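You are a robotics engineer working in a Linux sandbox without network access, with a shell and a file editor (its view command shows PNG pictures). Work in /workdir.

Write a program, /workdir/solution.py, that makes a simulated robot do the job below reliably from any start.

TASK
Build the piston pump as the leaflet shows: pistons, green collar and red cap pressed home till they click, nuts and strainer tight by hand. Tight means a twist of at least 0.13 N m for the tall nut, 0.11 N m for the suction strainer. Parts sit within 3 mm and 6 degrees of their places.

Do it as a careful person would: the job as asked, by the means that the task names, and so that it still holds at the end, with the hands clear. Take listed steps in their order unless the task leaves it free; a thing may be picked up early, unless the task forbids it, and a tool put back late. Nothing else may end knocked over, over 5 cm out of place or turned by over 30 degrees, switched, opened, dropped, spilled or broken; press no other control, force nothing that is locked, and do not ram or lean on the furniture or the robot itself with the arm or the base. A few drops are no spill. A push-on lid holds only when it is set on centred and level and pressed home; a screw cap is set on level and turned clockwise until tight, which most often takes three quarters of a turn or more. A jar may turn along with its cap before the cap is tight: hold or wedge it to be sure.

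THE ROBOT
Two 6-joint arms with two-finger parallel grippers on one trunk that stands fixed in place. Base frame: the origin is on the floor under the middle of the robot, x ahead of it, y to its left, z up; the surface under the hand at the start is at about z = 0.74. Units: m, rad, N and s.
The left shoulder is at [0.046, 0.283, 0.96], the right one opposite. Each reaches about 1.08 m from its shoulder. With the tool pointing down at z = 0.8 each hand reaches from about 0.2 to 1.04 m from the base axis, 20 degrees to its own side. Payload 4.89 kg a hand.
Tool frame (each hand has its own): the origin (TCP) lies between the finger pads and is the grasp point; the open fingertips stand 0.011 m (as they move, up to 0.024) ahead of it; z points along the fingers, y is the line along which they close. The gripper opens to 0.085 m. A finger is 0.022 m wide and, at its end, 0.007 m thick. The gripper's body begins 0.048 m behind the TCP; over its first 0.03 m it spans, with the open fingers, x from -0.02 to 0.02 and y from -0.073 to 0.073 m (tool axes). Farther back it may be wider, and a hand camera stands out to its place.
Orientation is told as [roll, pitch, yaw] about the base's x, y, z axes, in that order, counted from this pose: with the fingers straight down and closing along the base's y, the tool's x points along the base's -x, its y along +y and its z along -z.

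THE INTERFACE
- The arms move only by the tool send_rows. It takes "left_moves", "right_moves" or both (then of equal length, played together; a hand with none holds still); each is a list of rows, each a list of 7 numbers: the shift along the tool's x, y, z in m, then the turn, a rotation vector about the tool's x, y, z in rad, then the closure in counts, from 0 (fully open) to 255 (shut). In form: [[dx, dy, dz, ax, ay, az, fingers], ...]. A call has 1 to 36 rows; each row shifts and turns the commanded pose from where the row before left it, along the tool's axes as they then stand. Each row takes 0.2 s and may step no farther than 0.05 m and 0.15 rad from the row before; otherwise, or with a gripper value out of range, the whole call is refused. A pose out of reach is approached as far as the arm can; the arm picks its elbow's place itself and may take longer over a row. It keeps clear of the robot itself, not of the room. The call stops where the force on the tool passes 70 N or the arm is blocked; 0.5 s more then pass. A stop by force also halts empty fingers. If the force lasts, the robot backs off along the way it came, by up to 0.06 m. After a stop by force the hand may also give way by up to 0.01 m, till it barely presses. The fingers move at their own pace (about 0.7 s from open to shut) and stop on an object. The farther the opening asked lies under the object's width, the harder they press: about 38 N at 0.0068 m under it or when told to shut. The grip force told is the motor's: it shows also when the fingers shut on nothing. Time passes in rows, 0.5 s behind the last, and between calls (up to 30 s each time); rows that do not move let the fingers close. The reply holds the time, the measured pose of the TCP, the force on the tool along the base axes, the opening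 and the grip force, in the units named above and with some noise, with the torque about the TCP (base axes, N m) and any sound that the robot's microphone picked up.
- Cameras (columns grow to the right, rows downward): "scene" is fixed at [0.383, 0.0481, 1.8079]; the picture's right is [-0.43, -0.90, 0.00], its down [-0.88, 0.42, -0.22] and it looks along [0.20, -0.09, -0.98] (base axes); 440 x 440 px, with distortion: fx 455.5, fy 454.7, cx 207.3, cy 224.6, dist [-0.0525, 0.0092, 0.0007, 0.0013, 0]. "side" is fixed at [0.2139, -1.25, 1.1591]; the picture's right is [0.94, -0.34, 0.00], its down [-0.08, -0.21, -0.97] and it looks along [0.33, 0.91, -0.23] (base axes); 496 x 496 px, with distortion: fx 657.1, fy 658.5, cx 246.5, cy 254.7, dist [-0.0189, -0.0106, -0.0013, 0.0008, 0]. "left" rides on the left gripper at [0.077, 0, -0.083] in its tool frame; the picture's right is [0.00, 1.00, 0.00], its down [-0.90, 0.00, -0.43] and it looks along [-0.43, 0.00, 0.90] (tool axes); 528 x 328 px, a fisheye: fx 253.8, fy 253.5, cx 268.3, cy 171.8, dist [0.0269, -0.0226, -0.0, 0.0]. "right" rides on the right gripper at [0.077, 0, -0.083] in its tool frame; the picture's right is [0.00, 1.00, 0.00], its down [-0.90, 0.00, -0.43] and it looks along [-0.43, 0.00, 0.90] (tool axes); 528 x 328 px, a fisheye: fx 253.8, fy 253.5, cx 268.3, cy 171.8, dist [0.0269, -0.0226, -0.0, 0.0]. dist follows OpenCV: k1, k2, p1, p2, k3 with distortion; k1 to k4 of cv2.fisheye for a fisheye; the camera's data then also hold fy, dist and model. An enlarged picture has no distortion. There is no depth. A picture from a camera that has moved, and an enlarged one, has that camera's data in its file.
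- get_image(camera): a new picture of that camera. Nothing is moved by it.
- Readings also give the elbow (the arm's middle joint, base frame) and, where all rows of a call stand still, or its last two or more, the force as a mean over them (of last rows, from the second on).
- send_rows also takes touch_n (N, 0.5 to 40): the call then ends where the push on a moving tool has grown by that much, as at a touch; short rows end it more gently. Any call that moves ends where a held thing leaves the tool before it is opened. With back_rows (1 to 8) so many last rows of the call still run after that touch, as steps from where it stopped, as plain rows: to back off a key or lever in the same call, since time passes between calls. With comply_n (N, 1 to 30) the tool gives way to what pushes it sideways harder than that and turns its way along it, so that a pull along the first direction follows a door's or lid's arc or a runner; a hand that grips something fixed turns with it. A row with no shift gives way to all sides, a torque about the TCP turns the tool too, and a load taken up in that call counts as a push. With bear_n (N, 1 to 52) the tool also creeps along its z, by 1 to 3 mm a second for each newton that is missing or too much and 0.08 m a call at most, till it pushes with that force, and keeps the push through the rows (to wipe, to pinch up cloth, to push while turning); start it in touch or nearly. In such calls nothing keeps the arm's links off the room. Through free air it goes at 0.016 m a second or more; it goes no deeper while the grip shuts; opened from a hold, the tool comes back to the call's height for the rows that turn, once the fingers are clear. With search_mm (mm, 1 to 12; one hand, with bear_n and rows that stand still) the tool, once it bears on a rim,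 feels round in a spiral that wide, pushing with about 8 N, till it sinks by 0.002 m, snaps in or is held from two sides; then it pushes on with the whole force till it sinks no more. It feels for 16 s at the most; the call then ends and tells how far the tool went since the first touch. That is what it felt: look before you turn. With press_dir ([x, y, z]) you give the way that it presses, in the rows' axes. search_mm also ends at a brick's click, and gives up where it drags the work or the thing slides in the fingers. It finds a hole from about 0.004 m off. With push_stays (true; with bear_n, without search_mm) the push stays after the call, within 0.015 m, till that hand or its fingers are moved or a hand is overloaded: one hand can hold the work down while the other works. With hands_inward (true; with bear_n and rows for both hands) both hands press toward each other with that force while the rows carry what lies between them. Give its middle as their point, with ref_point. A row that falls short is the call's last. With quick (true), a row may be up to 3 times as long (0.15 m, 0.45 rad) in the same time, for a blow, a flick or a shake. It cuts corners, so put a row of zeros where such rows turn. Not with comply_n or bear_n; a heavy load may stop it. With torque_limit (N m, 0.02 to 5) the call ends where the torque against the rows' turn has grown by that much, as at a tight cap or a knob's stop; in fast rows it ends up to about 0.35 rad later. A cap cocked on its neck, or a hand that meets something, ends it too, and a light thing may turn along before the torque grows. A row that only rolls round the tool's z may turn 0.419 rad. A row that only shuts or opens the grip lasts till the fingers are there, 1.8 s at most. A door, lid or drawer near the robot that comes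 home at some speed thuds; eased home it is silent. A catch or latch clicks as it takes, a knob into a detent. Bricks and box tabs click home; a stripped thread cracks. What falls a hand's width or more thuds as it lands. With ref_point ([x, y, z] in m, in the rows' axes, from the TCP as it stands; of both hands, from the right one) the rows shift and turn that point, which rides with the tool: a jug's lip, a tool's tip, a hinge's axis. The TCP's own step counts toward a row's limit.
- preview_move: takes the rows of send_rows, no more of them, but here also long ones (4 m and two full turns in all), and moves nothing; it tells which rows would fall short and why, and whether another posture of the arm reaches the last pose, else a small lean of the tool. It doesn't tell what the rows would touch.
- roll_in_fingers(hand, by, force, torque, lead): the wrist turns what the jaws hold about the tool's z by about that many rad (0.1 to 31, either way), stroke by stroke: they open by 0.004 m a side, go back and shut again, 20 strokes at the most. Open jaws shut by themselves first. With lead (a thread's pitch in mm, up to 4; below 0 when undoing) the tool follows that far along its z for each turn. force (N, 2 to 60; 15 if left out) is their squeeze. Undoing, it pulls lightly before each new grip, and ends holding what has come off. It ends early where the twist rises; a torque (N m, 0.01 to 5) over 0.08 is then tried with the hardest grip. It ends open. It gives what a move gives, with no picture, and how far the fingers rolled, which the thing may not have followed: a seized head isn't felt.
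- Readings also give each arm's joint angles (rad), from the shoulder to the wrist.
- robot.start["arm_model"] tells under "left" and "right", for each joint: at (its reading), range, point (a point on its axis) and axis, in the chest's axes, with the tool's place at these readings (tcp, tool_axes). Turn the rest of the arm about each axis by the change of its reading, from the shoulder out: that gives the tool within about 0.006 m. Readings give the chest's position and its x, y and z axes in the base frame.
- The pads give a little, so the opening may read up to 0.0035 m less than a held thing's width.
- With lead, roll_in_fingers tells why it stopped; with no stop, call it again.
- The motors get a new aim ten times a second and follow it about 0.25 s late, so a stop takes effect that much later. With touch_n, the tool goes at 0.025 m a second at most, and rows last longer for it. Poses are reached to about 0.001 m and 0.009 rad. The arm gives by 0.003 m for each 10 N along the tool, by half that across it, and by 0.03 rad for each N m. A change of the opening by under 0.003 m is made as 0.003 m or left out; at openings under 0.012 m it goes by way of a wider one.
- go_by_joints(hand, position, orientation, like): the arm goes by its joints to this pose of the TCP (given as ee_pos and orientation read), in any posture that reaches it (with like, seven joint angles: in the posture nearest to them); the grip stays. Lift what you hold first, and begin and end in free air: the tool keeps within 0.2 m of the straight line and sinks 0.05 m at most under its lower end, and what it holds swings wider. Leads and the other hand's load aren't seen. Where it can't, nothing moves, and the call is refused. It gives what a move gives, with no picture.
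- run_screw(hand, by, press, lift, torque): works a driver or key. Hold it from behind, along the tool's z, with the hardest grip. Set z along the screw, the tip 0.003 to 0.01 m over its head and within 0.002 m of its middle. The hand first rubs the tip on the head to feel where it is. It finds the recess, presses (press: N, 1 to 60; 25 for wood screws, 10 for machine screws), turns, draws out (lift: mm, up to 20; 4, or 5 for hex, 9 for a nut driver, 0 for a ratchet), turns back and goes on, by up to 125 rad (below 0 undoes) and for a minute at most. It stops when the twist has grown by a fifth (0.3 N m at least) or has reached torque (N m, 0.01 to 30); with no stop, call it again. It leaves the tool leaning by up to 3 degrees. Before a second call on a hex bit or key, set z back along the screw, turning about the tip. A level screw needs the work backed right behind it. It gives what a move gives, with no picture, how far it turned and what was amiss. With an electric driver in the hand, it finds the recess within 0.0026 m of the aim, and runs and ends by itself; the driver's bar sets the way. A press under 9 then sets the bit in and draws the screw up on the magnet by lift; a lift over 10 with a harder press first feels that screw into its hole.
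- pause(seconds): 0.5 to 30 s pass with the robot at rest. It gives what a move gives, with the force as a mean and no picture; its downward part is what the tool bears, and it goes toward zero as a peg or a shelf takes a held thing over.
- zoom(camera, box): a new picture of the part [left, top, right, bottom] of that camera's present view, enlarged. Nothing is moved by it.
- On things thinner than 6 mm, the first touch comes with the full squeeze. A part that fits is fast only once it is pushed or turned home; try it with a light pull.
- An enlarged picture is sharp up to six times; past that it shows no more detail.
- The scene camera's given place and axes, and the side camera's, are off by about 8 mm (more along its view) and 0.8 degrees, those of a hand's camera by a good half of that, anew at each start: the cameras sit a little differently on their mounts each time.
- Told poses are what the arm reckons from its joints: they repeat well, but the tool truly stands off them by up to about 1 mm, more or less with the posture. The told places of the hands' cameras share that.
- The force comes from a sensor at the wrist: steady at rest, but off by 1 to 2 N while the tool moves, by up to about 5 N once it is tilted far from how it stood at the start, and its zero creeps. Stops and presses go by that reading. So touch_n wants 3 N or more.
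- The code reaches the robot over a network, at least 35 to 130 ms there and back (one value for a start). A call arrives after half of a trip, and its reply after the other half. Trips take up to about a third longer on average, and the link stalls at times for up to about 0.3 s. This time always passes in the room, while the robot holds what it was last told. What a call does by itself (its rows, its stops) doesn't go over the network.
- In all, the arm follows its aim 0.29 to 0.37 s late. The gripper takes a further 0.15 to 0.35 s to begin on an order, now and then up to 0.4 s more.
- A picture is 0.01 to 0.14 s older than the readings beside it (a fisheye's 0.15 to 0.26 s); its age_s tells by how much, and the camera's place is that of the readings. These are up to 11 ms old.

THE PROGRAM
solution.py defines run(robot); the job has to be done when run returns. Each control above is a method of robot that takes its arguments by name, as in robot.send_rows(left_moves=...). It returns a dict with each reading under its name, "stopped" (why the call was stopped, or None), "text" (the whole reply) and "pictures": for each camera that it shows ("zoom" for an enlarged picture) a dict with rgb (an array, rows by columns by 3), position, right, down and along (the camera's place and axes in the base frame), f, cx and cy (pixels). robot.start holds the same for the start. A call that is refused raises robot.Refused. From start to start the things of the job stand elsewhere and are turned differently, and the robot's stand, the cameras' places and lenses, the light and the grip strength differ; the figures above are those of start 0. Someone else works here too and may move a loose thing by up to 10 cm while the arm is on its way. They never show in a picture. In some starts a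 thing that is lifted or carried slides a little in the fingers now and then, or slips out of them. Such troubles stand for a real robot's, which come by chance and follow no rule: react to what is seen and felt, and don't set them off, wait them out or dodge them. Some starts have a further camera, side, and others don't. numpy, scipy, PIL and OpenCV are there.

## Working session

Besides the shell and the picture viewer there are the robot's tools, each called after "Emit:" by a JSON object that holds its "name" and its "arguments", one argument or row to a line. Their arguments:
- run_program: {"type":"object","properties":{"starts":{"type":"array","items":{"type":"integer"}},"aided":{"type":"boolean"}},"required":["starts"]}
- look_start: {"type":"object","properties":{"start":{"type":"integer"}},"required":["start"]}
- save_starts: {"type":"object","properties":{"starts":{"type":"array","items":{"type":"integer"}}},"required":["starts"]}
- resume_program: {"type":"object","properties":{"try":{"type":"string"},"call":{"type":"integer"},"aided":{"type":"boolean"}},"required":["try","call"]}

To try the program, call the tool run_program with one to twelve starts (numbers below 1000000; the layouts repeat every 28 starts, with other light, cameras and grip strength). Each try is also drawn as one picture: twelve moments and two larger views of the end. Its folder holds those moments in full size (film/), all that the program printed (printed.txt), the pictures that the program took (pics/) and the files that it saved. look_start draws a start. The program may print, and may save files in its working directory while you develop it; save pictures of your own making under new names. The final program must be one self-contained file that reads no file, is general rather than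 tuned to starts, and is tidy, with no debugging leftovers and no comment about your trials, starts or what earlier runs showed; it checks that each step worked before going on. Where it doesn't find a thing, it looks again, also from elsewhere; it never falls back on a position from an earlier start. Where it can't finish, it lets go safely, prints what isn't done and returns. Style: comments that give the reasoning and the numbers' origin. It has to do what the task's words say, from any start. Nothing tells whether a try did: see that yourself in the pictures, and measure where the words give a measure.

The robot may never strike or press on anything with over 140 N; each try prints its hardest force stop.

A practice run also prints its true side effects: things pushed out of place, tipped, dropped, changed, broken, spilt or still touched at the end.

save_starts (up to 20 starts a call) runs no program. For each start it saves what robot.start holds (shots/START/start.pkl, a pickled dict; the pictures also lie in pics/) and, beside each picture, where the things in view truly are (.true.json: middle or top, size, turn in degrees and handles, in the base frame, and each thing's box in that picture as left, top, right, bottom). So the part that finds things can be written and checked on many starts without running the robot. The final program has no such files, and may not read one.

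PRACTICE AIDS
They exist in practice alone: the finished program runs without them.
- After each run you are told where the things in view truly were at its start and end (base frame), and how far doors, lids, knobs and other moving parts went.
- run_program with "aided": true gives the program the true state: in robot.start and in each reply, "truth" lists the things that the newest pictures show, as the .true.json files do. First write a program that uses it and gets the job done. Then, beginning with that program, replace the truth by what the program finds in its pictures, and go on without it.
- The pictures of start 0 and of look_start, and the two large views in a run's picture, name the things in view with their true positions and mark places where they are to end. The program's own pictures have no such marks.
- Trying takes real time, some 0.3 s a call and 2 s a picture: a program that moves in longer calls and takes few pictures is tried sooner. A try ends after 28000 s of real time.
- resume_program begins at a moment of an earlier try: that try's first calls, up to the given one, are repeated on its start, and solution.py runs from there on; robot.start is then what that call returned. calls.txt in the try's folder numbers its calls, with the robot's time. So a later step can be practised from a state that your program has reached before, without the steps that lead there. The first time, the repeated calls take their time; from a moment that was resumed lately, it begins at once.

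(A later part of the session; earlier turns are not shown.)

```bash
cd /workdir && cat src/i_job.py
```

```text
# ------------------------------------------------------------------------------------ the assembly

class Job(Fetcher):
    PITCH = 1.5 / (2 * np.pi)                    # of the threads, in mm a radian
    STROKE = 300 * DEG                           # five flats of a nut, and within the wrist's range

    def __init__(self, robot):
        super().__init__(robot)
        self.refused = robot.Refused
        self.screwed = {}                        # for each step on a thread: hand, grip, flats' yaw, turn so far

    # ---- putting in

    def measure(self, hand):
        """Looks whether the part has slid or swung in the fingers. One picture tells little along its line
        of sight, so the hold is taken as it was picked unless a shift shows across that line."""
        grip, kind = hand.load, hand.load.kind
        believed = Thing(kind, hand.pose @ inverse(grip.frame))
        view = hand.look(believed.middle, max(2.6 * kind.radius, 1.4 * kind.height, 50) + 12)
        found = locate_held(view, kind, inverse(grip.frame))
        if found and found.quality > LIKELY:
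            sight = (believed.middle - view.eye) / length(believed.middle - view.eye)
            swing = np.arccos(min(found.frame[:3, 2] @ believed.frame[:3, 2], 1))
            if length(np.cross(found.middle - believed.middle, sight)) > 0.8 or swing > 3.5 * DEG:
                grip.frame = inverse(found.frame) @ hand.pose

    def insert(self, hand, step):
        """Carries the part to its guide and slides it in. Returns how far it stayed short of its place."""
        way = hand.housing[:3, :3] @ step.way
        # The cam bearing has to pass over the shaft's end before it gets to the cam.
        start = -way * (step.entry + 3 + 26 * (step.kind is CAM_BEARING))
        self.travel(hand, shifted(self.placing(hand, step, hand.load), start + UP * (25 if step.kind is PISTON else 5)))
        for _ in range(3):
            self.measure(hand)
            goal = self.placing(hand, step, hand.load)
            hand.settle(shifted(goal, start))
            proud = hand.feel(shifted(goal, -way * step.drop), touch=7) + step.drop
            if step.torque and proud < step.entry and self.start_thread(hand, step):
                return proud
            if not step.torque and abs(proud - step.entry) < 2.5:
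                hand.grope(way)
                proud = (origin(goal) - origin(hand.pose)) @ way
            if not step.torque and proud < step.entry - 2.5:
                return proud
            hand.move(shifted(goal, start))
        raise Trouble(f"the {step.kind.name} does not go into its place")

    def tamp(self, hand, step, proud, force):
        """Pushes a part home with the fingertips, for friction alone bears less than a click takes. Returns
        how far they then feel it short of its place."""
        place, way = hand.housing @ step.place, hand.housing[:3, :3] @ step.way
        if step.kind is PISTON:                  # with the side of the shut fingers, leaning clear of the studs
            home = place @ pose(pitch=-90 * DEG) @ pose((-11, 0, -5), 0, -5 * DEG) @ pose(UP * tip_depth(0))
        else:                                    # the tips touch 1 mm before their measured depth
            home = pose(apply(place, UP * (step.top + tip_depth(step.straddle) + 1)), yaw_of(hand.aim) * (step.kind is not RING))
        before = shifted(home, -way * (max(proud, 0) + 4))
        hand.move(shifted(before, UP * 18 * (step.kind is PISTON)))
        hand.open_to(step.straddle)
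        if step.kind is PISTON and hand.feel(before, step=3) > 3:
            raise Trouble("the fingers found no room behind the piston")
        beyond = 3 + force / 2                   # the arm gives by up to half a millimetre a newton
        proud = hand.feel(shifted(home, way * beyond), touch=force) - beyond
        hand.move(before)
        return proud

    def seat(self, hand, step, proud):
        """It is home if it is felt at its depth, and, where it is to click, has been heard to."""
        for harder in (0, 8):
            proud = self.tamp(hand, step, proud, step.force + harder)
            if abs(proud) < 2 and (not step.click or "snap" in hand.sounds or harder):
                return
        raise Trouble(f"the {step.kind.name} is {proud:.0f} mm short of its place")

    # ---- screwing on

    def start_thread(self, hand, step):
        """Gives the part a first stroke about its own axis, lightly pressed on. Returns whether it then
        stands a light pull."""
        axis, first = hand.housing @ step.place, shifted(hand.aim, -UP * 1.2)
        turns = np.linspace(0, self.STROKE - 12 * DEG, 7)[1:]
        before = hand.twist(hand.pose)
        hand.send([row for turn in turns for row in
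                   hand.rows_to(axis @ pose(-UP * self.PITCH * turn, -turn) @ inverse(axis) @ first, 2)], torque_limit=0.15)
        turned = before - hand.twist(hand.pose)
        if hand.feel(shifted(hand.aim, UP * 7), touch=6) < 3:
            return False
        low = hand.pose[2, 3] - axis[2, 3] + self.PITCH * turned
        self.screwed[step] = Thread(hand, hand.load, yaw_of(hand.pose), low, turned)
        hand.load = None
        return True

    def wound_back(self, step):
        """The pose in which the hand takes the part by its flats with the wrist wound far back."""
        thread = self.screwed[step]
        hand = thread.hand
        frame = pose(apply(hand.housing @ step.place, UP * (thread.height - self.PITCH * thread.turned)), thread.yaw)
        return frame @ pose(yaw=(hand.WOUND - hand.twist(frame)) // (60 * DEG) * 60 * DEG)

    def stroke(self, step, angle, pace, **options):
        thread = self.screwed[step]
        turned = thread.hand.turn(min(angle, thread.hand.twist(thread.hand.aim) + thread.hand.WOUND), pace, **options)
        thread.turned, thread.yaw = thread.turned + turned, yaw_of(thread.hand.pose)
        return turned

    def regrip(self, step, opening):
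        """Opens, winds back, and closes to this opening."""
        thread = self.screwed[step]
        hand, goal = thread.hand, self.wound_back(step)
        hand.send(hand.finger_rows(thread.grip.width + 9) + hand.spin_rows(hand.twist(goal) - hand.twist(hand.aim))
                  + hand.rows_to(goal, 5) + [hand.row()] + hand.finger_rows(opening))

    def run_down(self, step):
        """Spins the part down with a light grip, to just short of its seat: the ring rests on three tubes
        between the studs, and would tip under one nut that is down before the others."""
        thread, stalls = self.screwed[step], 0
        while thread.turned < step.run - 1.8 and stalls < 3:
            self.regrip(step, thread.grip.width - 3)
            stalls += self.stroke(step, min(self.STROKE, step.run - 1.5 - thread.turned), 0.41, torque_limit=0.15) < 0.7
        if thread.turned < step.run - 7:
            thread.hand.unscrew()
            thread.hand.load = self.screwed.pop(step).grip
            raise Trouble(f"the {step.kind.name} binds on its thread")
        self.leave(step)

    def leave(self, step):
        thread = self.screwed[step]
        thread.hand.load = thread.grip
        thread.hand.let_go()

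    def tighten(self, step):
        """Turns the part with the hardest grip till the wrist reads its twist. Returns how far it went."""
        thread = self.screwed[step]
        hand, before = thread.hand, thread.turned
        self.use(hand)
        hand.open_to(thread.grip.width + 9)
        self.travel(hand, shifted(self.wound_back(step), UP * thread.grip.rise()))
        if hand.feel(self.wound_back(step), step=3) > 1.5:
            raise Trouble(f"the fingers met something on their way to the {step.kind.name}")
        slack = hand.torque
        hand.open_to(0)
        for _ in range(12):
            # The seat takes 0.06 N m a degree, so it is neared slowly and then tried in steps of a degree or so.
            for _ in range(8):
                self.stroke(step, 0.022, 1)
                if hand.torque - slack > step.torque:
                    self.leave(step)
                    return thread.turned - before
                if hand.torque - slack < 0.07 and thread.turned - before > 0.1:
                    break
            if hand.twist(hand.aim) < 0.5 - hand.WOUND:
                self.regrip(step, 0)
            self.stroke(step, 2, 0.03, torque_limit=0.1)
        self.leave(step)
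        raise Trouble(f"the {step.kind.name} does not get tight")

    def tighten_all(self, steps):
        """In rounds, since the ring rocks: till none of them turns any more."""
        for _ in range(5):
            if max([self.tighten(step) for step in steps]) < 0.2 or len(steps) == 1:
                return
        raise Trouble(f"the {steps[0].kind.name}s do not stay tight")

    # ---- the steps, and what to do when one goes wrong

    def fit(self, step):
        if step not in self.screwed:
            hand = self.fetch(step)
            hand.sounds = ""
            proud = self.insert(hand, step)
            if not step.torque:
                hand.let_go()
                return self.seat(hand, step, proud)
            self.run_down(step)
        alike = [other for other in self.screwed if other.kind is step.kind]
        if len(alike) == step.kind.count:
            self.tighten_all(alike[::-1])

    def clear_hand(self):
        """Backs the hand in use out of where it is, and puts down what it may still hold."""
        hand = self.active
        grip, hand.load = hand.load, None
        if grip:
            hand.send([hand.row()] * 3)          # empty fingers now shut
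            hand.load = Grip(grip.kind, hand.opening, grip.frame) if hand.opening > 3 else None
        if length(origin(hand.clear) - origin(hand.pose)) < 70:
            hand.move(hand.clear)
        if hand.load:
            for rest in self.rests_for(hand, hand.load, grip.kind.rests[0][0], origin(hand.pose)):
                return self.put_down(hand, rest)

    def on_its_guide(self, hand, step):
        """How far a part that has been left in its place is seen short of it; None if it is not there."""
        self.oversee(hand)
        kind, place, way = step.kind, hand.housing @ step.place, hand.housing[:3, :3] @ step.way
        view = hand.look(apply(place, kind.middle), max(70, 2.7 * kind.radius))
        others = [(HOUSING, hand.housing), *self.built(hand)]
        turns = np.arange(0, kind.period, 6 * DEG) if step.yaw is not None and kind.period else [0]
        shifts = np.vstack([grid(1, 0.5) - way * proud for proud in np.arange(-2, step.entry + 1)])
        results = scan(view, kind.shape, [place @ pose(yaw=turn) for turn in turns], shifts, 0.6, others)
        found = best_fit(view, kind, results[:2], [0.3, 0.3, 2, 0.02, 0.02, 0.05], others=others)
        return (origin(place) - origin(found.frame)) @ way if found and found.quality > LIKELY else None

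    def recover(self, step):
        """Takes stock after a mishap. Returns whether the step could be finished as things were left."""
        hand, where = self.active, origin(self.active.pose) - origin(self.housing)
        self.clear_hand()
        if step in self.screwed or step.kind not in self.missing() + [PISTON]:
            return False
        if length(where[:2]) < 90 and not step.torque:
            proud = self.on_its_guide(hand, step)
            if proud is not None:
                self.travel(hand, pose(apply(hand.housing @ step.place, UP * step.top) + UP * (proud + 40), yaw_of(hand.housing @ step.place)))
                self.seat(hand, step, proud)
                return True
        self.survey(where[:2], self.missing())
        return False

    def persist(self, action, mend):
        for attempt in range(7):
            try:
                return attempt and mend() or action()
            except (Trouble, self.refused) as trouble:
                print(f"Attempt {attempt + 1}: {trouble}.")
                last = trouble
        raise Trouble(str(last))

    def build(self):
        self.persist(self.calibrate, self.clear_hand)
        self.persist(self.take_stock, self.clear_hand)
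        for step in leaflet()[len(self.fitted):]:
            self.persist(lambda: self.fit(step), lambda: self.recover(step))
            self.fitted.append(step)
            self.persist(lambda: self.oversee(self.active), self.clear_hand)

    def finish(self):
        self.clear_hand()
        for hand in sorted(self.hands, key=lambda hand: hand is not self.active):
            self.rest(hand)


class Thread:
    """A part on its thread: the hand and grip that turn it, the yaw of its flats, how high over its place
    the hand held it when it caught, and how far it has been turned since."""

    def __init__(self, hand, grip, yaw, height, turned):
        self.hand, self.grip, self.yaw, self.height, self.turned = hand, grip, yaw, height, turned


def run(robot):
    job = Job(robot)
    for part in (job.build, job.finish):
        try:
            part()
        except (Trouble, robot.Refused) as trouble:
            print(f"Given up: {trouble}.")
    left = [step.kind.name for step in leaflet()[len(job.fitted):]]
    print("Not done: " + ", ".join(left) + "." if left else "The pump is built.")
```

```bash
cd /workdir && cat src/c_vision.py src/d_finding.py
```

```text
# --------------------------------------------------------------------------------------- vision

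def camera_of(picture):
    frame = pose(np.array(picture["position"]) * 1000)
    frame[:3, :3] = Rotation.from_matrix(np.array([picture["right"], picture["down"], picture["along"]]).T).as_matrix()
    return frame


class View:
    """An enlarged (so undistorted) picture of a hand camera."""

    def __init__(self, picture, hand_pose, opening, mount_error, white, housing):
        self.rgb = picture["rgb"].astype(np.float32)
        self.smooth = cv2.GaussianBlur(self.rgb, (0, 0), 0.8)
        self.f, self.centre = picture["f"], np.array([picture["cx"], picture["cy"]])
        self.told = camera_of(picture)
        self.hand_pose, self.white, self.housing = hand_pose, white, housing
        self.fingers = [(finger_shape(opening), hand_pose)]
        self.fields = {}
        self.correct(mount_error)

    def correct(self, mount_error):
        self.camera = self.told @ mount_error
        self.eye = origin(self.camera)

    def project(self, points):
        q = (points - self.eye) @ self.camera[:3, :3]
        return self.centre + self.f * q[..., :2] / np.maximum(q[..., 2:], 1)

    def project_edges(self, points, tangents):
        """The edges' pixels and their normals in the picture."""
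        pixels = self.project(points)
        along = self.project(points + 0.1 * tangents) - pixels
        return pixels, np.c_[along[:, 1], -along[:, 0]] / np.linalg.norm(along, axis=1)[:, None]

    def holds(self, points, margin=4):
        pixels = self.project(points)
        return ((pixels > margin) & (pixels < np.array(self.rgb.shape[1::-1]) - 1 - margin)).all(axis=-1)

    def on_level(self, pixels, z):
        """The points at height z that these pixels show."""
        rays = np.append((pixels - self.centre) / self.f, np.ones_like(pixels[..., :1]), axis=-1) @ self.camera[:3, :3].T
        return self.eye + rays * (z - self.eye[2]) / rays[..., 2:]

    def pixel_size(self, point):
        return length(point - self.eye) / self.f

    def colours(self, points):
        """White-balanced colours at these points; NaN outside the picture."""
        pixels = self.project(points).astype(np.float32).reshape(-1, points.shape[-2], 2)
        found = cv2.remap(self.smooth, pixels, None, cv2.INTER_LINEAR, borderValue=(np.nan,) * 3)
        return found.reshape(points.shape) / self.white

    def names(self):
        return colour_names(self.smooth / self.white)

    def field(self, blur):
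        """Edge direction at each pixel as (cos, sin) of twice its angle, of length 1 at a clear edge and
        0 in smooth shading. It depends neither on the brightness nor on which side is the brighter."""
        blur = max(round(blur * 4) / 4, 0.5)
        if blur not in self.fields:
            image = cv2.GaussianBlur(self.rgb, (0, 0), max(0.7, 0.6 * blur))
            gx, gy = (cv2.Sobel(image, cv2.CV_32F, *d, scale=1 / 8) for d in ((1, 0), (0, 1)))
            xx, yy, xy = ((a * b).sum(axis=2) for a, b in ((gx, gx), (gy, gy), (gx, gy)))
            faint = (8 / max(1.3, blur)) ** 2            # a step of some 15 grey levels counts half
            field = np.dstack([xx - yy, 2 * xy]) / (xx + yy + faint)[..., None]
            self.fields[blur] = cv2.GaussianBlur(field, (0, 0), 0.4 * blur)
        return self.fields[blur]

    def edges_near(self, points, tangents, reach):
        """For each model edge, the picture's clearest edge within reach pixels across it: its pixel, the
        normal, and a weight that is 0 where there is none."""
        pixels, normals = self.project_edges(points, tangents)
        steps = span(reach + 1, 0.5)
        across = pixels[:, None] + normals[:, None] * steps[:, None]
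        along = normals[:, None, ::-1] * [-1, 1]
        profile = sum(cv2.remap(self.smooth, (across + k * along).astype(np.float32), None, cv2.INTER_CUBIC,
                                borderMode=cv2.BORDER_REPLICATE) for k in (-1, 0, 1)) / 3
        slope = np.linalg.norm(profile[:, 2:] - profile[:, :-2], axis=2)
        before, peak, after, steps = slope[:, :-2], slope[:, 1:-1], slope[:, 2:], steps[2:-2]
        merit = np.where((peak >= before) & (peak > after), np.sqrt(peak) * np.exp(-(steps / reach) ** 2), 0)
        best = np.arange(len(points)), merit.argmax(axis=1)
        a, b, c = before[best], peak[best], after[best]
        offset = steps[best[1]] + np.clip(0.25 * (a - c) / np.minimum(a - 2 * b + c, -1e-6), -0.25, 0.25)
        return pixels + normals * offset[:, None], normals, (merit[best] > 0) * np.clip((b - 3) / 12, 0, 1)


def scan(view, shape, frames, shifts, step, others=(), most=120):
    """Tries the shape at each of the frames, moved by each of the shifts (step apart). Returns for each
    frame the best (score, pose), best first; the score is 1 if the picture shows every edge."""
    field = view.field(step / view.pixel_size(origin(frames[0])))
    results = []
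    for frame in frames:
        points, tangents = shape.seen(frame, view, others)
        if len(points) < 12:
            continue
        some = np.linspace(0, len(points) - 1, min(most, len(points))).astype(int)
        points = apply(frame, points[some])
        _, n = view.project_edges(points, tangents[some] @ frame[:3, :3].T)
        wanted = np.c_[n[:, 0] ** 2 - n[:, 1] ** 2, 2 * n[:, 0] * n[:, 1]].astype(np.float32).ravel()
        base = ((points - view.eye) @ view.camera[:3, :3]).astype(np.float32)
        moves = (shifts @ view.camera[:3, :3]).astype(np.float32)
        scores = []
        for first in range(0, len(moves), 4000):
            x, y, z = (moves[first:first + 4000, k, None] + base[:, k] for k in range(3))
            found = cv2.remap(field, x / z * np.float32(view.f) + np.float32(view.centre[0]),
                              y / z * np.float32(view.f) + np.float32(view.centre[1]), cv2.INTER_LINEAR)
            scores.append(found.reshape(len(x), -1) @ wanted / len(points))
        scores = np.concatenate(scores)
        results.append((float(scores.max()), shifted(frame, shifts[scores.argmax()])))
    return sorted(results, key=lambda result: -result[0])


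def agreement(view, shape, frame, others=()):
    """The score of scan for this one pose."""
    results = scan(view, shape, [frame], np.zeros((1, 3)), 1.5 * view.pixel_size(origin(frame)), others)
    return results[0][0] if results else 0.


def adjust(views, shape, place, leeway, reaches, others=()):
    """Least squares on the edges. place(x, view) gives the shape's pose for the unknowns x (and may
    correct the view); leeway is how far each unknown is expected from 0, in its own unit. Returns x and
    the share of the model's edges that the pictures show within a pixel."""
    leeway = np.maximum(leeway, 1e-5)
    x = np.zeros(len(leeway))
    for reach in reaches:
        matches = []
        for view in views:
            frame = place(x, view)
            points, tangents = shape.seen(frame, view, others)
            if len(points):
                matches.append((view, points, *view.edges_near(apply(frame, points), tangents @ frame[:3, :3].T, reach)))
        if not matches:
            return x, 0.

        def misfit(trial):
            return np.concatenate([((view.project(apply(place(trial, view), points)) - pixels) * normals).sum(axis=1)
                                   for view, points, pixels, normals, _ in matches])
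        clear = np.concatenate([match[4] for match in matches])
        error = misfit(x)
        slopes = np.array([misfit(x + 1e-3 * unit) - error for unit in np.diag(leeway)]).T / 1e-3
        step = np.zeros(len(x))
        for _ in range(6):
            weight = clear / (1 + ((error + slopes @ step) / (0.35 * reach)) ** 2) ** 2
            # Neighbouring edge points err together, so that about 25 of them count as one measurement.
            normal = slopes.T @ (slopes * weight[:, None]) + 25 * np.eye(len(x))
            step = -np.linalg.solve(normal, slopes.T @ (weight * error) + 25 * x / leeway)
        x = x + step * leeway
    return x, float(np.mean((np.abs(misfit(x)) < 1) & (clear > 0.15)))


def refine(view, shape, frame, leeway, axes=np.eye(4), pivot=(0, 0, 0), others=()):
    """Fits one thing in one view. leeway is for shifts along and turns about the given axes; the turns
    are about the pivot, a point of the thing. Returns the share of edges found, and the pose."""
    about = axes.copy()
    about[:3, 3] = apply(frame, pivot)
    rest = inverse(about) @ frame
    start = float(np.clip(0.7 / view.pixel_size(origin(frame)), 2, 5))
    x, share = adjust([view], shape, lambda x, _: about @ nudge(x) @ rest, leeway,
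                      (start, start, (start + 2) / 2, 2, 2, 2), others)
    return share, about @ nudge(x) @ rest


# ------------------------------------------------------------------------------- finding things

# Hues as (log red/green, log green/blue), with the housing's deck taken as white.
HUES = {"grey": (0, 0), "red": (1.4, 0.05), "orange": (0.55, 0.57), "brass": (0.15, 0.5), "green": (-0.85, 0.6),
        "mat": (-0.45, 0.12), "blue": (-0.45, -0.45)}
COLOURS = np.array([*HUES, "dark"])
# Of a fit's quality: true ones reach 0.7 to 0.98, chance ones about 0.5; a faint one is worth a closer look.
FAINT, LIKELY, SURE = 0.35, 0.58, 0.8


def colour_names(colours):
    logs = np.log(np.nan_to_num(colours) + 0.04)
    hues = logs[..., :2] - logs[..., 1:]
    nearest = np.argmin([((hues - hue) ** 2).sum(axis=-1) for hue in HUES.values()], axis=0)
    return COLOURS[np.where((nearest == 0) & (colours[..., 1] < 0.5), -1, nearest)]


class Thing:
    """A part that has been seen. It rests on a surface so high over the bench; rack is what holds it, if any."""

    def __init__(self, kind, frame, quality=1., level=0., rack=None):
        self.kind, self.frame, self.quality, self.level, self.rack = kind, frame, quality, level, rack

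    @property
    def middle(self):
        return apply(self.frame, self.kind.middle)

    @property
    def askew(self):
        return abs(tilt_of(self.frame) - tilt_of(self.kind.rests[0][0])) > 15 * DEG

    def overlaps(self, other):
        for rack, part in ((self, other), (other, self)):
            if rack.kind is RACK and part.kind is not RACK:
                x, y, _ = apply(inverse(rack.frame), part.middle)
                return -22 < x < 10 and abs(y) < 70
        return length((self.middle - other.middle)[:2]) < 0.75 * (self.kind.radius + other.kind.radius)


def painted(view, kind, frame):
    """The share of the part's telling points that have their colour."""
    def share(points, colour):
        return float(np.mean(colour_names(view.colours(apply(frame, points))) == colour))
    if tilt_of(frame) > 60 * DEG:                # on its side, highlights and the mirrored mat take about half
        return 2 * share(*kind.side)
    return min(share(*patch) for patch in kind.paint)


def best_fit(view, kind, results, leeway, axes=np.eye(4), others=(), paint=0.5):
    """Refines the results of a scan, and returns the best as a Thing; None if none looks like the part."""
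    found = []
    for score, frame in results:
        if score > 0.25 and painted(view, kind, frame) >= 0.6 * paint:
            share, frame = refine(view, kind.shape, frame, leeway, axes, kind.middle, others)
            if painted(view, kind, frame) >= paint:
                found.append(Thing(kind, frame, (share + agreement(view, kind.shape, frame, others)) / 2))
    return max(found, key=lambda thing: thing.quality, default=None)


def locate(view, kind, near, level, reach, others=()):
    """The best match for a part that rests within reach of a point, on a surface so high; or None."""
    spot = np.r_[near[:2], view.housing[2, 3] + level]
    step = max(1., 1.5 * view.pixel_size(spot), kind.radius / 30)
    shifts, found = grid(reach, step), []
    for rest, period in kind.rests:
        rest = shifted(rest, -apply(rest, kind.middle) * [1, 1, 0])
        arm = np.linalg.norm(apply(rest, kind.shape.points)[:, :2], axis=1).max()
        turns = np.arange(-period / 2, period / 2, np.clip(2.2 * step / arm, 4 * DEG, 20 * DEG)) if period else [0]
        leeway = [2, 2, 0.3, 0, 0, 0.2 * (period > 0)]
        if 0 < tilt_of(rest) < 60 * DEG:         # it leans on something, at no set angle
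            leeway = [2, 2, 1, 0.15, 0.15, 0.3]
        results = scan(view, kind.shape, [pose(spot, turn) @ rest for turn in turns], shifts, step, others)
        found.append(best_fit(view, kind, results[:5], leeway, others=others))
    whole = [Thing(kind, thing.frame, thing.quality, level) for thing in found
             if thing and view.holds(apply(thing.frame, kind.shape.points), 0).mean() > 0.9]
    return max(whole, key=lambda thing: thing.quality, default=None)


def locate_held(view, kind, held):
    """The best match for a part between the fingers. It may have slid along the pads or swung between
    them, and their middle is up to 2 mm off the told one."""
    hand = view.hand_pose
    frames = [hand @ pose(pitch=pitch) @ held for pitch in span(9 * DEG, 3 * DEG)]
    shifts = np.vstack([grid(7, 0.7, ((1, 0, 0), (0, 0, 1))) + (0, y, 0) for y in span(2.1, 0.7)]) @ hand[:3, :3].T
    return best_fit(view, kind, scan(view, kind.shape, frames, shifts, 0.7)[:3], [2, 1, 2, 0.01, 0.1, 0.02], hand, paint=0)


def blobs(view, mask, level):
    """The patches of a mask that lie wholly in the picture: (mask, middle pixel, half size in mm, area)."""
    mask = cv2.morphologyEx(mask.astype(np.uint8), cv2.MORPH_OPEN, np.ones((2, 2)))
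    count, labels, stats, _ = cv2.connectedComponentsWithStats(cv2.morphologyEx(mask, cv2.MORPH_CLOSE, np.ones((3, 3))))
    for label, (left, top, width, height, area) in enumerate(stats[1:], 1):
        centre = np.array([left + (width - 1) / 2, top + (height - 1) / 2])
        scale = view.pixel_size(view.on_level(centre, level))
        if area * scale ** 2 > 40 and min(left, top, mask.shape[1] - left - width, mask.shape[0] - top - height) > 0:
            yield labels == label, centre, max(width, height) * scale / 2, area * scale ** 2


def things_in(view, kinds, pump):
    """The matches for these kinds of parts in a picture, apart from the pump, given by points on it."""
    names, bench = view.names(), view.housing[2, 3]
    blue = names == "blue"
    mask = (~blue & (names != "mat")).astype(np.uint8)
    cv2.fillConvexPoly(mask, cv2.convexHull(view.project(pump).round().astype(np.int32)), 0)
    found = []
    for blob, centre, size, area in blobs(view, mask, bench):
        around = cv2.dilate(blob.astype(np.uint8), np.ones((9, 9))).astype(bool) & ~blob
        level = TRAY_TOP * (blue[around].mean() > 0.6)
        for kind in sorted([kind for kind in kinds if kind is not RACK], key=lambda kind: abs(size - kind.radius)):
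            amount = area * np.isin(names[blob], list(kind.colours)).mean()
            if 0.6 * kind.radius < size < 110 and amount > 0.4 * kind.radius ** 2:
                spot = view.on_level(centre, bench + level + 0.6 * kind.height)
                found.append(locate(view, kind, spot, level, max(size - kind.radius, 0) + 7))
                if found[-1] and found[-1].quality > SURE and size < 1.4 * kind.radius:
                    break                        # this part is all there is to the patch
    if RACK in kinds:
        for _, centre, size, area in blobs(view, blue, bench):
            if 50 < size < 100 and area < 12000:                  # the tray covers twice that
                found.append(locate(view, RACK, view.on_level(centre, bench + 15), 0, 20))
    return [thing for thing in found if thing]


def patch_points(view, mask, width, level):
    """Points at this level, 3 mm or so apart, that lie in a mask with width mm of it on all sides."""
    size = 2 * int(width / view.pixel_size(view.on_level(np.array(mask.shape[::-1]) / 2, view.housing[2, 3]))) + 1
    mask = cv2.medianBlur(mask.astype(np.uint8), 7)               # scratches and specks don't count
    rows, columns = np.nonzero(cv2.erode(mask, np.ones((size, size)), borderValue=0)[::4, ::4])
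    return view.on_level(4. * np.c_[columns, rows], view.housing[2, 3] + level)


def distinct(things):
    """Of things that claim the same place, the one that fits best."""
    kept = []
    for thing in sorted(things, key=lambda thing: -thing.quality):
        if not any(thing.overlaps(other) for other in kept):
            kept.append(thing)
    return kept


def find_housing(view, bench):
    """Its rim first, then its turn. None if it is not in the picture."""
    rim = Shape(4.).circle(70.5, DECK).circle(22, DECK).circle(11.15, SEAT - 0.7).drum([(71, 15), (71, DECK - 1)], bore=21, outline=False)
    middle = view.on_level(np.array(view.rgb.shape[1::-1]) / 2, bench)
    score, frame = scan(view, rim, [pose(middle)], grid(300, 2.5), 2.5)[0]
    turned = scan(view, HOUSING, [frame @ pose(yaw=yaw) for yaw in span(np.pi, 4 * DEG)], grid(6, 2), 2, most=300)
    return turned[0][1] if score > 0.5 and turned[0][0] > 0.35 else None


def calibrate(views, housing):
    """The error of a camera's mount and the housing's pose, such that all views of it agree; with the
    share of its edges that they then show."""
    def place(x, view):
        view.correct(nudge(x[:6]))
        return shifted(housing, x[6:9]) @ pose(yaw=x[9])

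    def misfit(x):
        return np.concatenate([(view.project(apply(place(x * leeway, view), marks)) - pixels).ravel()
                               for view, pixels in zip(views, seen)] + [3 * x])
    marks, seen, leeway = HOUSING.points[::10], [], np.array([5, 5, 8, 0.01, 0.01, 0.01, 20, 20, 20, 0.05])
    for view in views:                           # each view by itself gives a first answer
        frames = [shifted(housing, UP * dz) @ pose(yaw=yaw) for dz in span(15, 3) for yaw in span(3 * DEG, 1.5 * DEG)]
        frame = scan(view, HOUSING, frames, grid(24, 1.5), 1.5, most=250)[0][1]
        seen.append(view.project(apply(refine(view, HOUSING, frame, [3, 3, 3, 0.02, 0.02, 0.02])[1], marks)))
    first = least_squares(misfit, np.zeros(10), loss="soft_l1").x * leeway
    x, share = adjust(views, HOUSING, lambda x, view: place(first + x, view), leeway, (3, 2, 2, 2))
    return nudge((first + x)[:6]), place(first + x, views[0]), share
```

```bash
cd /workdir && cat src/e_hand.py wrap.py dev.py lg.sh
```

```text
# ------------------------------------------------------------------------------------ the hands
# A hand's axes: origin at the TCP, z up the fingers, y along their closing, the camera behind (at -x).

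class Trouble(Exception):
    """A step did not work; it may on another attempt."""


class Hand:
    FLIP = np.array([-1, 1, -1])                 # from the hand's axes to the tool's
    CAMERA = (-77, 0, 83)
    # The arm, from robot.start["arm_model"]: upper arm and forearm together, then the wrist's offsets.
    ARM, ASIDE, OUTWARD, WRIST = 817., 134., 100., 242.
    WOUND = 160 * DEG                            # the last joint has 175 degrees each way

    def __init__(self, robot, side):
        self.robot, self.side, self.sign = robot, side, 1 if side == "left" else -1
        self.offset, self.sounds = np.zeros(3), ""
        # The told places of TCP and camera disagree by a fixed shift of about 1 mm. Everything is found
        # with the camera, so the TCP's readings are brought into line with it.
        picture = self.read(robot.start)["pictures"][side]
        self.offset = origin(camera_of(picture)) - apply(self.pose, self.CAMERA)
        self.read(robot.start)
        self.aim, self.closure = self.pose, 0    # what the robot was last told; its rows count from there
        self.arrivals = 0                        # how many free moves have confirmed that aim
        self.clear = self.pose                   # where the last free move ended: a place to back out to
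        self.load = None                         # the Grip, while it holds a part
        chest = np.array(robot.start["chest position"])
        self.base = (chest + robot.start["arm_model"][side]["point"][0]) * 1000
        self.lens = inverse(self.pose) @ camera_of(picture)
        self.fisheye = picture["f"], np.array([picture["cx"], picture["cy"]]), np.array(picture["rgb"].shape[1::-1])
        # The calibration: the camera's true place, the colour of grey, the housing as this arm reckons.
        self.mount_error, self.white, self.housing = np.eye(4), np.ones(3), None

    def read(self, reply):
        roll, pitch, yaw = reply[self.side + "_orientation"]
        self.pose = pose(np.array(reply[self.side + "_ee_pos"]) * 1000 + self.offset, yaw, pitch, roll)
        self.opening = reply[self.side + "_grip_width"] * 1000
        self.torque = reply[self.side + "_wrist_torque"][2]       # against a clockwise turn
        self.sounds += reply.get("heard") or ""
        return reply

    # ---- what the arm can do

    def posture(self, frame):
        """The reach that the arm has to spare at this pose, and the angle of its last joint."""
        wrist = apply(frame, UP * self.WRIST) - self.base
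        aside = np.arcsin(min(self.ASIDE / length(wrist[:2]), 1))
        ahead = polar(1, np.arctan2(wrist[1], wrist[0]) + self.sign * aside)
        outward = np.cross(np.cross(UP, ahead), frame[:3, 2])
        end = wrist - self.OUTWARD * outward / length(outward)
        return self.ARM - np.hypot(end @ ahead, end[2]), np.arctan2(-outward @ frame[:3, 1], outward @ frame[:3, 0])

    def spare_reach(self, frame):
        return self.posture(frame)[0]

    def twist(self, frame):
        return self.posture(frame)[1]

    def within_reach(self, frame, spare=15):
        """The pose, drawn towards the arm's base as far as need be."""
        inward = (self.base - origin(frame)) * [1, 1, 0]
        for _ in range(200):
            if self.spare_reach(frame) >= spare:
                break
            frame = shifted(frame, inward * 5 / length(inward))
        return frame

    # ---- rows

    def row(self, move=np.eye(4)):
        turn = Rotation.from_matrix(move[:3, :3]).as_rotvec()
        return [*map(float, np.r_[self.FLIP * origin(move) / 1000, self.FLIP * turn]), self.closure]

    def rows_to(self, goal, step, eased=False):
        """Rows from the aim to the goal, turning the way round that the wrist allows."""
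        start, end = (np.r_[origin(frame), Rotation.from_matrix(frame[:3, :3]).as_euler("xyz")[::-1]]
                      for frame in (self.aim, goal))
        change = end - start
        change[3] += 2 * np.pi * round((self.twist(goal) - self.twist(self.aim) - change[3]) / (2 * np.pi))
        count = max(length(change[:3]) / step, np.abs(change[3:]).sum() / 0.145, 0.5)
        shares = np.linspace(0, 1, int(np.ceil(count * (1.5 if eased else 1))) + 1)
        if eased:                                # starts and ends gently, at 1.5 times the mean speed midway
            shares = shares ** 2 * (3 - 2 * shares)
        frames = [pose(now[:3], *now[3:]) for now in start + shares[:, None] * change]
        self.aim = goal
        return [self.row(inverse(a) @ b) for a, b in zip(frames, frames[1:])]

    def spin_rows(self, angle, pace=0.41):
        """Rows that only roll round the fingers, by at most pace each."""
        count = int(np.ceil(abs(angle) / pace))
        self.aim = self.aim @ pose(yaw=angle)
        return [self.row(pose(yaw=angle / max(count, 1)))] * count

    def finger_rows(self, opening):
        closure = int(np.clip(round((85 - opening) / 0.3333), 0, 255))       # 255 counts span the 85 mm
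        changed, self.closure = closure != self.closure, closure
        return [self.row()] * changed

    def send(self, rows, **options):
        """Plays the rows; returns why they were stopped, or None."""
        for first in range(0, len(rows), 36):
            reply = self.read(self.robot.send_rows(**{self.side + "_moves": rows[first:first + 36]}, **options))
            if reply["stopped"]:
                self.aim, self.arrivals = self.pose, 0
            # The pads give by up to 3.5 mm; a nut may be caught across its corners.
            if self.load and ("left the tool" in (reply["stopped"] or "") or not -4.5 < self.opening - self.load.width < 3.2):
                self.aim, self.arrivals = self.pose, 0
                raise Trouble(f"the {self.load.kind.name} is not in the fingers as it should be")
            if reply["stopped"]:
                return reply["stopped"]
        return None

    # ---- moves

    def move(self, *goals):
        """Through free air."""
        stopped = self.send([row for goal in goals for row in self.rows_to(goal, 45, eased=True)])
        miss = inverse(self.aim) @ self.pose
        if stopped or length(origin(miss)) > 10:
            self.aim, self.arrivals = self.pose, 0
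            raise Trouble(f"the {self.side} arm did not get where it was sent: {stopped or 'out of reach'}")
        # After a contact the robot's aim is not known exactly. The arm arrives within 1 mm of it, by
        # chance on either side, so the mean of the arrivals since then tells it.
        self.arrivals = min(self.arrivals + 1, 5)
        self.aim = self.aim @ nudge(np.r_[origin(miss), Rotation.from_matrix(miss[:3, :3]).as_rotvec()] / self.arrivals)
        self.clear = goals[-1]

    def settle(self, goal):
        """Moves there, and asks once more if it stays off by more than the joints' steps explain."""
        for _ in range(3):
            self.move(goal)
            if length(origin(self.pose) - origin(goal)) < 0.9:
                return
            self.arrivals = min(self.arrivals, 1)

    def feel(self, goal, touch=5., step=1.5):
        """Goes slowly till the goal or a touch; returns how far it stayed short."""
        way = origin(goal) - origin(self.aim)
        self.send(self.rows_to(goal, step), touch_n=touch)
        return float((origin(goal) - origin(self.pose)) @ way / max(length(way), 1e-6))

    def grope(self, way):
        """Feels round in a spiral for the hole beside which the held part has come down."""
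        along = self.FLIP * (self.aim[:3, :3].T @ way)
        self.send([self.row()] * 8, bear_n=9, search_mm=3.5, press_dir=[float(v) for v in along])

    def turn(self, angle, pace, **options):
        """Turns clockwise round the fingers; returns how far it got."""
        before = self.twist(self.pose)
        self.send(self.spin_rows(-angle, pace), **options)
        return before - self.twist(self.pose)

    def unscrew(self):
        """Ends holding what has come off."""
        self.read(self.robot.roll_in_fingers(hand=self.side, by=-31, lead=-1.5, force=30))
        self.aim, self.arrivals, self.closure = self.pose, 0, 255

    def open_to(self, opening):
        self.send(self.finger_rows(opening))

    def let_go(self):
        """Opens just enough to free the load, and draws the fingers back along themselves."""
        grip, self.load = self.load, None
        self.open_to(grip.width + 7)
        self.move(self.aim @ pose(UP * grip.rise()))

    # ---- the camera

    def view(self, box):
        self.read(self.robot.pause(seconds=0.5))                  # a picture is up to 0.26 s old
        picture = self.robot.zoom(camera=self.side, box=[int(round(v)) for v in box])["pictures"]["zoom"]
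        return View(picture, self.pose, self.opening, self.mount_error, self.white, self.housing)

    def look(self, point, size):
        """An enlarged picture that spans size mm about the point."""
        f, centre, pixels = self.fisheye
        x, y, z = apply(inverse(self.pose @ self.lens @ self.mount_error), point)
        middle = centre + f * np.arctan2(np.hypot(x, y), z) * np.array([x, y]) / max(np.hypot(x, y), 1e-6)
        half = np.clip(f * np.arctan(size / 2 / length([x, y, z])), 44, 150)       # 44: six times enlarged
        middle = np.clip(middle, half, pixels - half)
        return self.view([*(middle - half), *(middle + half)])

    def facing(self, point, distance, yaw, slant=25.5 * DEG):
        """The pose in which the camera looks at the point, so much off the vertical."""
        frame = pose(yaw=yaw, pitch=25.5 * DEG - slant)
        return self.within_reach(shifted(frame, point - apply(frame @ self.lens, UP * distance)))

# ======================================================================= development wrapper
import io,os,pickle,time,traceback,base64,zlib
np.set_printoptions(suppress=True,linewidth=170,precision=2)
_LOG=open('log.txt','w'); _N=[0]; _T0=time.time()
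def log(*a):
    _LOG.write(' '.join(str(x) for x in a)+'\n'); _LOG.flush()
_print=print
def print(*a):
    log('PRINT',*a); _print(*a)
def six(f): 
    return np.r_[origin(f),Rotation.from_matrix(f[:3,:3]).as_euler('xyz')[::-1]/DEG]
NAMED={k.name:k for k in KINDS}
class _Proxy:
    def __init__(s,r): s.r=r; s.start=pickle.loads(zlib.decompress(base64.b64decode(STUB))) if STUB else r.start; s.Refused=r.Refused; s.job=None
    def __getattr__(s,name):
        def call(**k):
            _N[0]+=1
            r=getattr(s.r,name)(**k)
            side=k.get('hand') or ('left' if 'left_moves' in k else 'right' if 'right_moves' in k else None)
            a={q:(len(v) if q.endswith('moves') else np.round(v,2) if q in('press_dir','ref_point') else v) for q,v in k.items()}
            if name=='send_rows': a['c']=k[side+'_moves'][-1][6]
            line=f'{_N[0]} {name.replace("send_rows","")} '+' '.join(f'{q.replace("_moves","")}={v}' for q,v in a.items())
            if side and side+'_ee_pos' in r:
                h=[h for h in s.job.hands if h.side==side][0]; o=r[side+'_orientation']
                p=pose(np.array(r[side+'_ee_pos'])*1e3+h.offset,o[2],o[1],o[0]); H=h.housing if h.housing is not None else np.eye(4)
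                line+=f" | t{r['time_s']:.0f} at{np.round(six(inverse(H)@p),1)} err{np.round(origin(p)-origin(h.aim),1)} F{np.round(r[side+'_wrist_force'],1)} Tq{np.round(r[side+'_wrist_torque'],2)} w{r[side+'_grip_width']*1e3:.1f} f{r[side+'_finger_force']}"
            txt=[l for l in r.get('text','').split('\n') if l.strip() and not l.startswith(('time_s','left_','right_','chest')) and 'joints allow' not in l]
            if name not in('zoom',): line+=' || '+' / '.join(txt)
            extra=[q for q in r if q not in s.start and q!='truth' and 'joints allow' not in q and 'mean force' not in q]
            if extra: line+=f' EXTRA {[(q,r[q]) for q in extra]}'
            log(line); return r
        return call
os.makedirs('fits',exist_ok=True)
_view=Hand.view; _VIEWS=[]
def _v(s,box):
    v=_view(s,box); v.n=_N[0]; v.side=s.side; v.im=None
    pic=dict(rgb=v.rgb.astype(np.uint8),f=v.f,cx=v.centre[0],cy=v.centre[1],position=origin(v.told)/1e3,right=v.told[:3,0],down=v.told[:3,1],along=v.told[:3,2])
    pickle.dump(dict(pic=pic,hand=s.pose,opening=s.opening,mount=s.mount_error,white=s.white,housing=s.housing,side=s.side,fitted=len(_JOB[0].fitted)),open(f'fits/{v.n:04d}.pkl','wb'))
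    cv2.imwrite(f'fits/{v.n:04d}.jpg',pic['rgb'][...,::-1])
    return v
Hand.view=_v
_best=best_fit
def best_fit(view,kind,results,leeway,axes=np.eye(4),others=(),paint=.5):
    t=_best(view,kind,results,leeway,axes,others,paint)
    if view.pixel_size(origin(results[0][1]) if results else view.eye)<.45 and results:
        H=[h for h in _JOB[0].hands if h.side==view.side][0].housing
        f=t.frame if t else results[0][1]
        log(f'   fit@{view.n} {kind.name} scan {results[0][0]:.2f}',f'q {t.quality:.2f}' if t else f'NONE paint {painted(view,kind,f):.2f}','in housing',np.round(six(inverse(H)@f),1),'in hand',np.round(six(inverse(view.hand_pose)@f),1))
        if view.im is None or (t and t.quality>view.im):
            view.im=t.quality if t else 0
            im=view.rgb.astype(np.uint8)[...,::-1].copy(); P,_=kind.shape.seen(f,view,others)
            for u in view.project(apply(f,P)): cv2.circle(im,(int(u[0]*16),int(u[1]*16)),14,(0,0,255) if t else (255,0,255),-1,cv2.LINE_AA,4)
            cv2.imwrite(f'fits/{view.n:04d}.jpg',im)
            pickle.dump((kind.name,f),open(f'fits/{view.n:04d}.fit','wb'))
    return t
_STEPS=leaflet(); leaflet=lambda:_STEPS
class _P(pickle.Pickler):
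    def persistent_id(s,o):
        if isinstance(o,Kind): return ('kind',o.name)
        if isinstance(o,Step): return ('step',_STEPS.index(o))
        if isinstance(o,Hand): return ('hand',_JOB[0].hands.index(o))
        if isinstance(o,(Thing,Grip,Thread)): return (type(o).__name__,o.__dict__)
class _U(pickle.Unpickler):
    def persistent_load(s,p):
        if p[0]=='kind': return NAMED[p[1]]
        if p[0]=='step': return _STEPS[p[1]]
        if p[0]=='hand': return _JOB[0].hands[p[1]]
        o=object.__new__(globals()[p[0]]); o.__dict__.update(p[1]); return o
def _save(j):
    st=dict(hands=[{k:v for k,v in h.__dict__.items() if k!='robot'} for h in j.hands],fitted=len(j.fitted),
            rest={k:v for k,v in j.__dict__.items() if k not in('hands','fitted','refused')})
    b=io.BytesIO(); _P(b).dump(st)
    pickle.dump(dict(n=_N[0],blob=b.getvalue()),open(f'state{len(j.fitted):02d}.pkl','wb')); log(f'==== checkpoint {len(j.fitted)} call {_N[0]} real {time.time()-_T0:.0f}s')
class _Stop(BaseException): pass
class _Fitted(list):
    def append(s,x):
        list.append(s,x); _save(_JOB[0])
        if len(s)>=STOP: raise _Stop()
_JOB=[None]; _init=Job.__init__; _cal=Job.calibrate; _stock=Job.take_stock
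def _i(j,robot):
    _init(j,robot); robot.job=j; _JOB[0]=j; j.fitted=_Fitted()
    if STATE:
        st=pickle.loads(zlib.decompress(base64.b64decode(STATE))); _N[0]=st["n"]; st=_U(io.BytesIO(st['blob'])).load(); log('==== checkpoint',st['fitted'],'resumed')
        j.fitted=_Fitted(leaflet()[:st['fitted']]); j.__dict__.update(st['rest'])
        for h,d in zip(j.hands,st["hands"]): h.__dict__.update(d)
def _c(j):
    if not STATE:
        _cal(j)
        for h in j.hands: log('cal',h.side,six(h.mount_error),six(h.housing),h.white)
def _s(j):
    if not STATE:
        _stock(j); log('stock',[(t.kind.name,round(t.quality,2),np.round(t.middle-origin(j.housing)),round(tilt_of(t.frame)/DEG)) for t in j.loose],'leaflet',j.leaflet-j.housing[0,3]); _save(j)
        if STOP==0: raise _Stop()
Job.__init__=_i; Job.calibrate=_c; Job.take_stock=_s
_run=run
def run(robot):
    try: _run(_Proxy(robot))
    except _Stop: pass
    except Exception: log(traceback.format_exc()); _print(traceback.format_exc()[-500:])
    _print('fitted',len(_JOB[0].fitted),'calls',_N[0],'real',round(time.time()-_T0))
_over=Bench.oversee
def _o(j,hand):
    h0=hand.housing; _over(j,hand); log('   housing moved',six(inverse(h0)@hand.housing)[[0,1,3]] if hand.housing is not h0 else 'NOT FOUND')
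Bench.oversee=_o

def _trace(cls,name,show=lambda r,*a:r):
    f=getattr(cls,name)
    def g(j,*a,**k):
        r=f(j,*a,**k); log(f'   <{name}>',show(r,*a)); return r
    setattr(cls,name,g)
_trace(Job,'tamp',lambda r,h,s,*a:(s.kind.name,round(r,1),h.sounds)); _trace(Job,'insert',lambda r,h,s:(s.kind.name,round(r,1)))
_trace(Job,'tighten',lambda r,s:(round(r,2),round(_JOB[0].screwed[s].turned,2))); _trace(Job,'start_thread'); _trace(Job,'on_its_guide')
_trace(Job,'measure',lambda r,h:six(inverse(h.load.frame))); _trace(Job,'grasp',lambda r,h,t,g:(t.kind.name,six(inverse(h.load.frame))))
_trace(Job,'plan',lambda r,t,s:(t.kind.name,r[0] and r[0].side,r[1] and six(t.frame@r[1].frame)[3:],None if r[2] is None else six(inverse(_JOB[0].housing)@r[2])))
_trace(Job,'survey',lambda r,sp,k,*a:(np.round(sp),[(t.kind.name,round(t.quality,2),np.round(t.middle-origin(_JOB[0].housing)),round(tilt_of(t.frame)/DEG)) for t in _JOB[0].loose if t.kind in k] if len(k)<5 else ''))
import glob,pickle,time,cv2,numpy as np
from mont import mont
np.set_printoptions(suppress=True,linewidth=170,precision=2)
exec(''.join(open(f).read() for f in sorted(glob.glob('/workdir/src/[a-z]_*.py'))))
def over(view,shape,frame,others=(),scale=1,im=None,col=(0,0,255)):
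    if im is None: im=cv2.resize(view.rgb.astype(np.uint8)[...,::-1],None,fx=scale,fy=scale,interpolation=cv2.INTER_CUBIC)
    P,_=shape.seen(frame,view,others)
    for u in (view.project(apply(frame,P))+.5)*scale-.5: cv2.circle(im,(int(u[0]*16),int(u[1]*16)),14,col,-1,cv2.LINE_AA,4)
    return im
def hpose(r,h):
    o=r[h+'_orientation']; return pose(np.array(r[h+'_ee_pos'])*1e3,o[2],o[1],o[0])
def mkview(i,*a): return View(i[3],hpose(i[2],i[1]),i[2][i[1]+'_grip_width']*1e3,*a)
def six(f): return np.r_[origin(f),Rotation.from_matrix(f[:3,:3]).as_euler('xyz')[::-1]/DEG]
NAMED={k.name:k for k in KINDS}
def load(run,n):
    d=pickle.load(open(f'/workdir/runs/{run}/fits/{n:04d}.pkl','rb')); v=View(d['pic'],d['hand'],d['opening'],d['mount'],d['white'],d['housing']); v.d=d; v.n=n
    try: name,v.fit=pickle.load(open(f'/workdir/runs/{run}/fits/{n:04d}.fit','rb')); v.kind=NAMED[name]
    except FileNotFoundError: v.kind=v.fit=None
    return v
def views(run):
    return [load(run,int(f[-8:-4])) for f in sorted(glob.glob(f'/workdir/runs/{run}/fits/*.pkl'))]
import io
def job_at(run,k):
    class R:
        Refused=Exception
        start=pickle.load(open('/workdir/shots/0/start.pkl','rb'))
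    j=Job(R()); steps=leaflet()
    class U(pickle.Unpickler):
        def persistent_load(s,p):
            if p[0]=='kind': return NAMED[p[1]]
            if p[0]=='step': return steps[p[1]]
            if p[0]=='hand': return j.hands[p[1]]
            o=object.__new__(globals()[p[0]]); o.__dict__.update(p[1]); return o
    st=U(io.BytesIO(pickle.load(open(f'/workdir/runs/{run}/state{k:02d}.pkl','rb'))['blob'])).load()
    j.fitted=steps[:st['fitted']]; j.__dict__.update(st['rest'])
    for h,d in zip(j.hands,st['hands']): h.__dict__.update(d)
    return j,steps
#!/bin/bash
# lg.sh run from to  (checkpoints)
sed -n "/checkpoint $2 /,/checkpoint $3 /p" /workdir/runs/$1/log.txt | grep -v -E "^[0-9]+ (pause|zoom)" | sed -E -e 's/(left|right) joints allow[^]]*\]//' -e "s/EXTRA \[\(.(left|right)(_mean| joints).*//" -e 's/send_rows //' -e 's/the force on the tool changed by as much as was asked; the commanded pose now lies on the row.s line, as far along as the tool got/TOUCH/' -e 's/; the commanded pose is now the measured one//' -e 's/ \((left|right) hand\)//' -e 's/ +/ /g' -e 's/\[ /[/g' -e 's/ \]/]/g' -e 's/\|\| *$//' | cut -c1-${W:-260}
```

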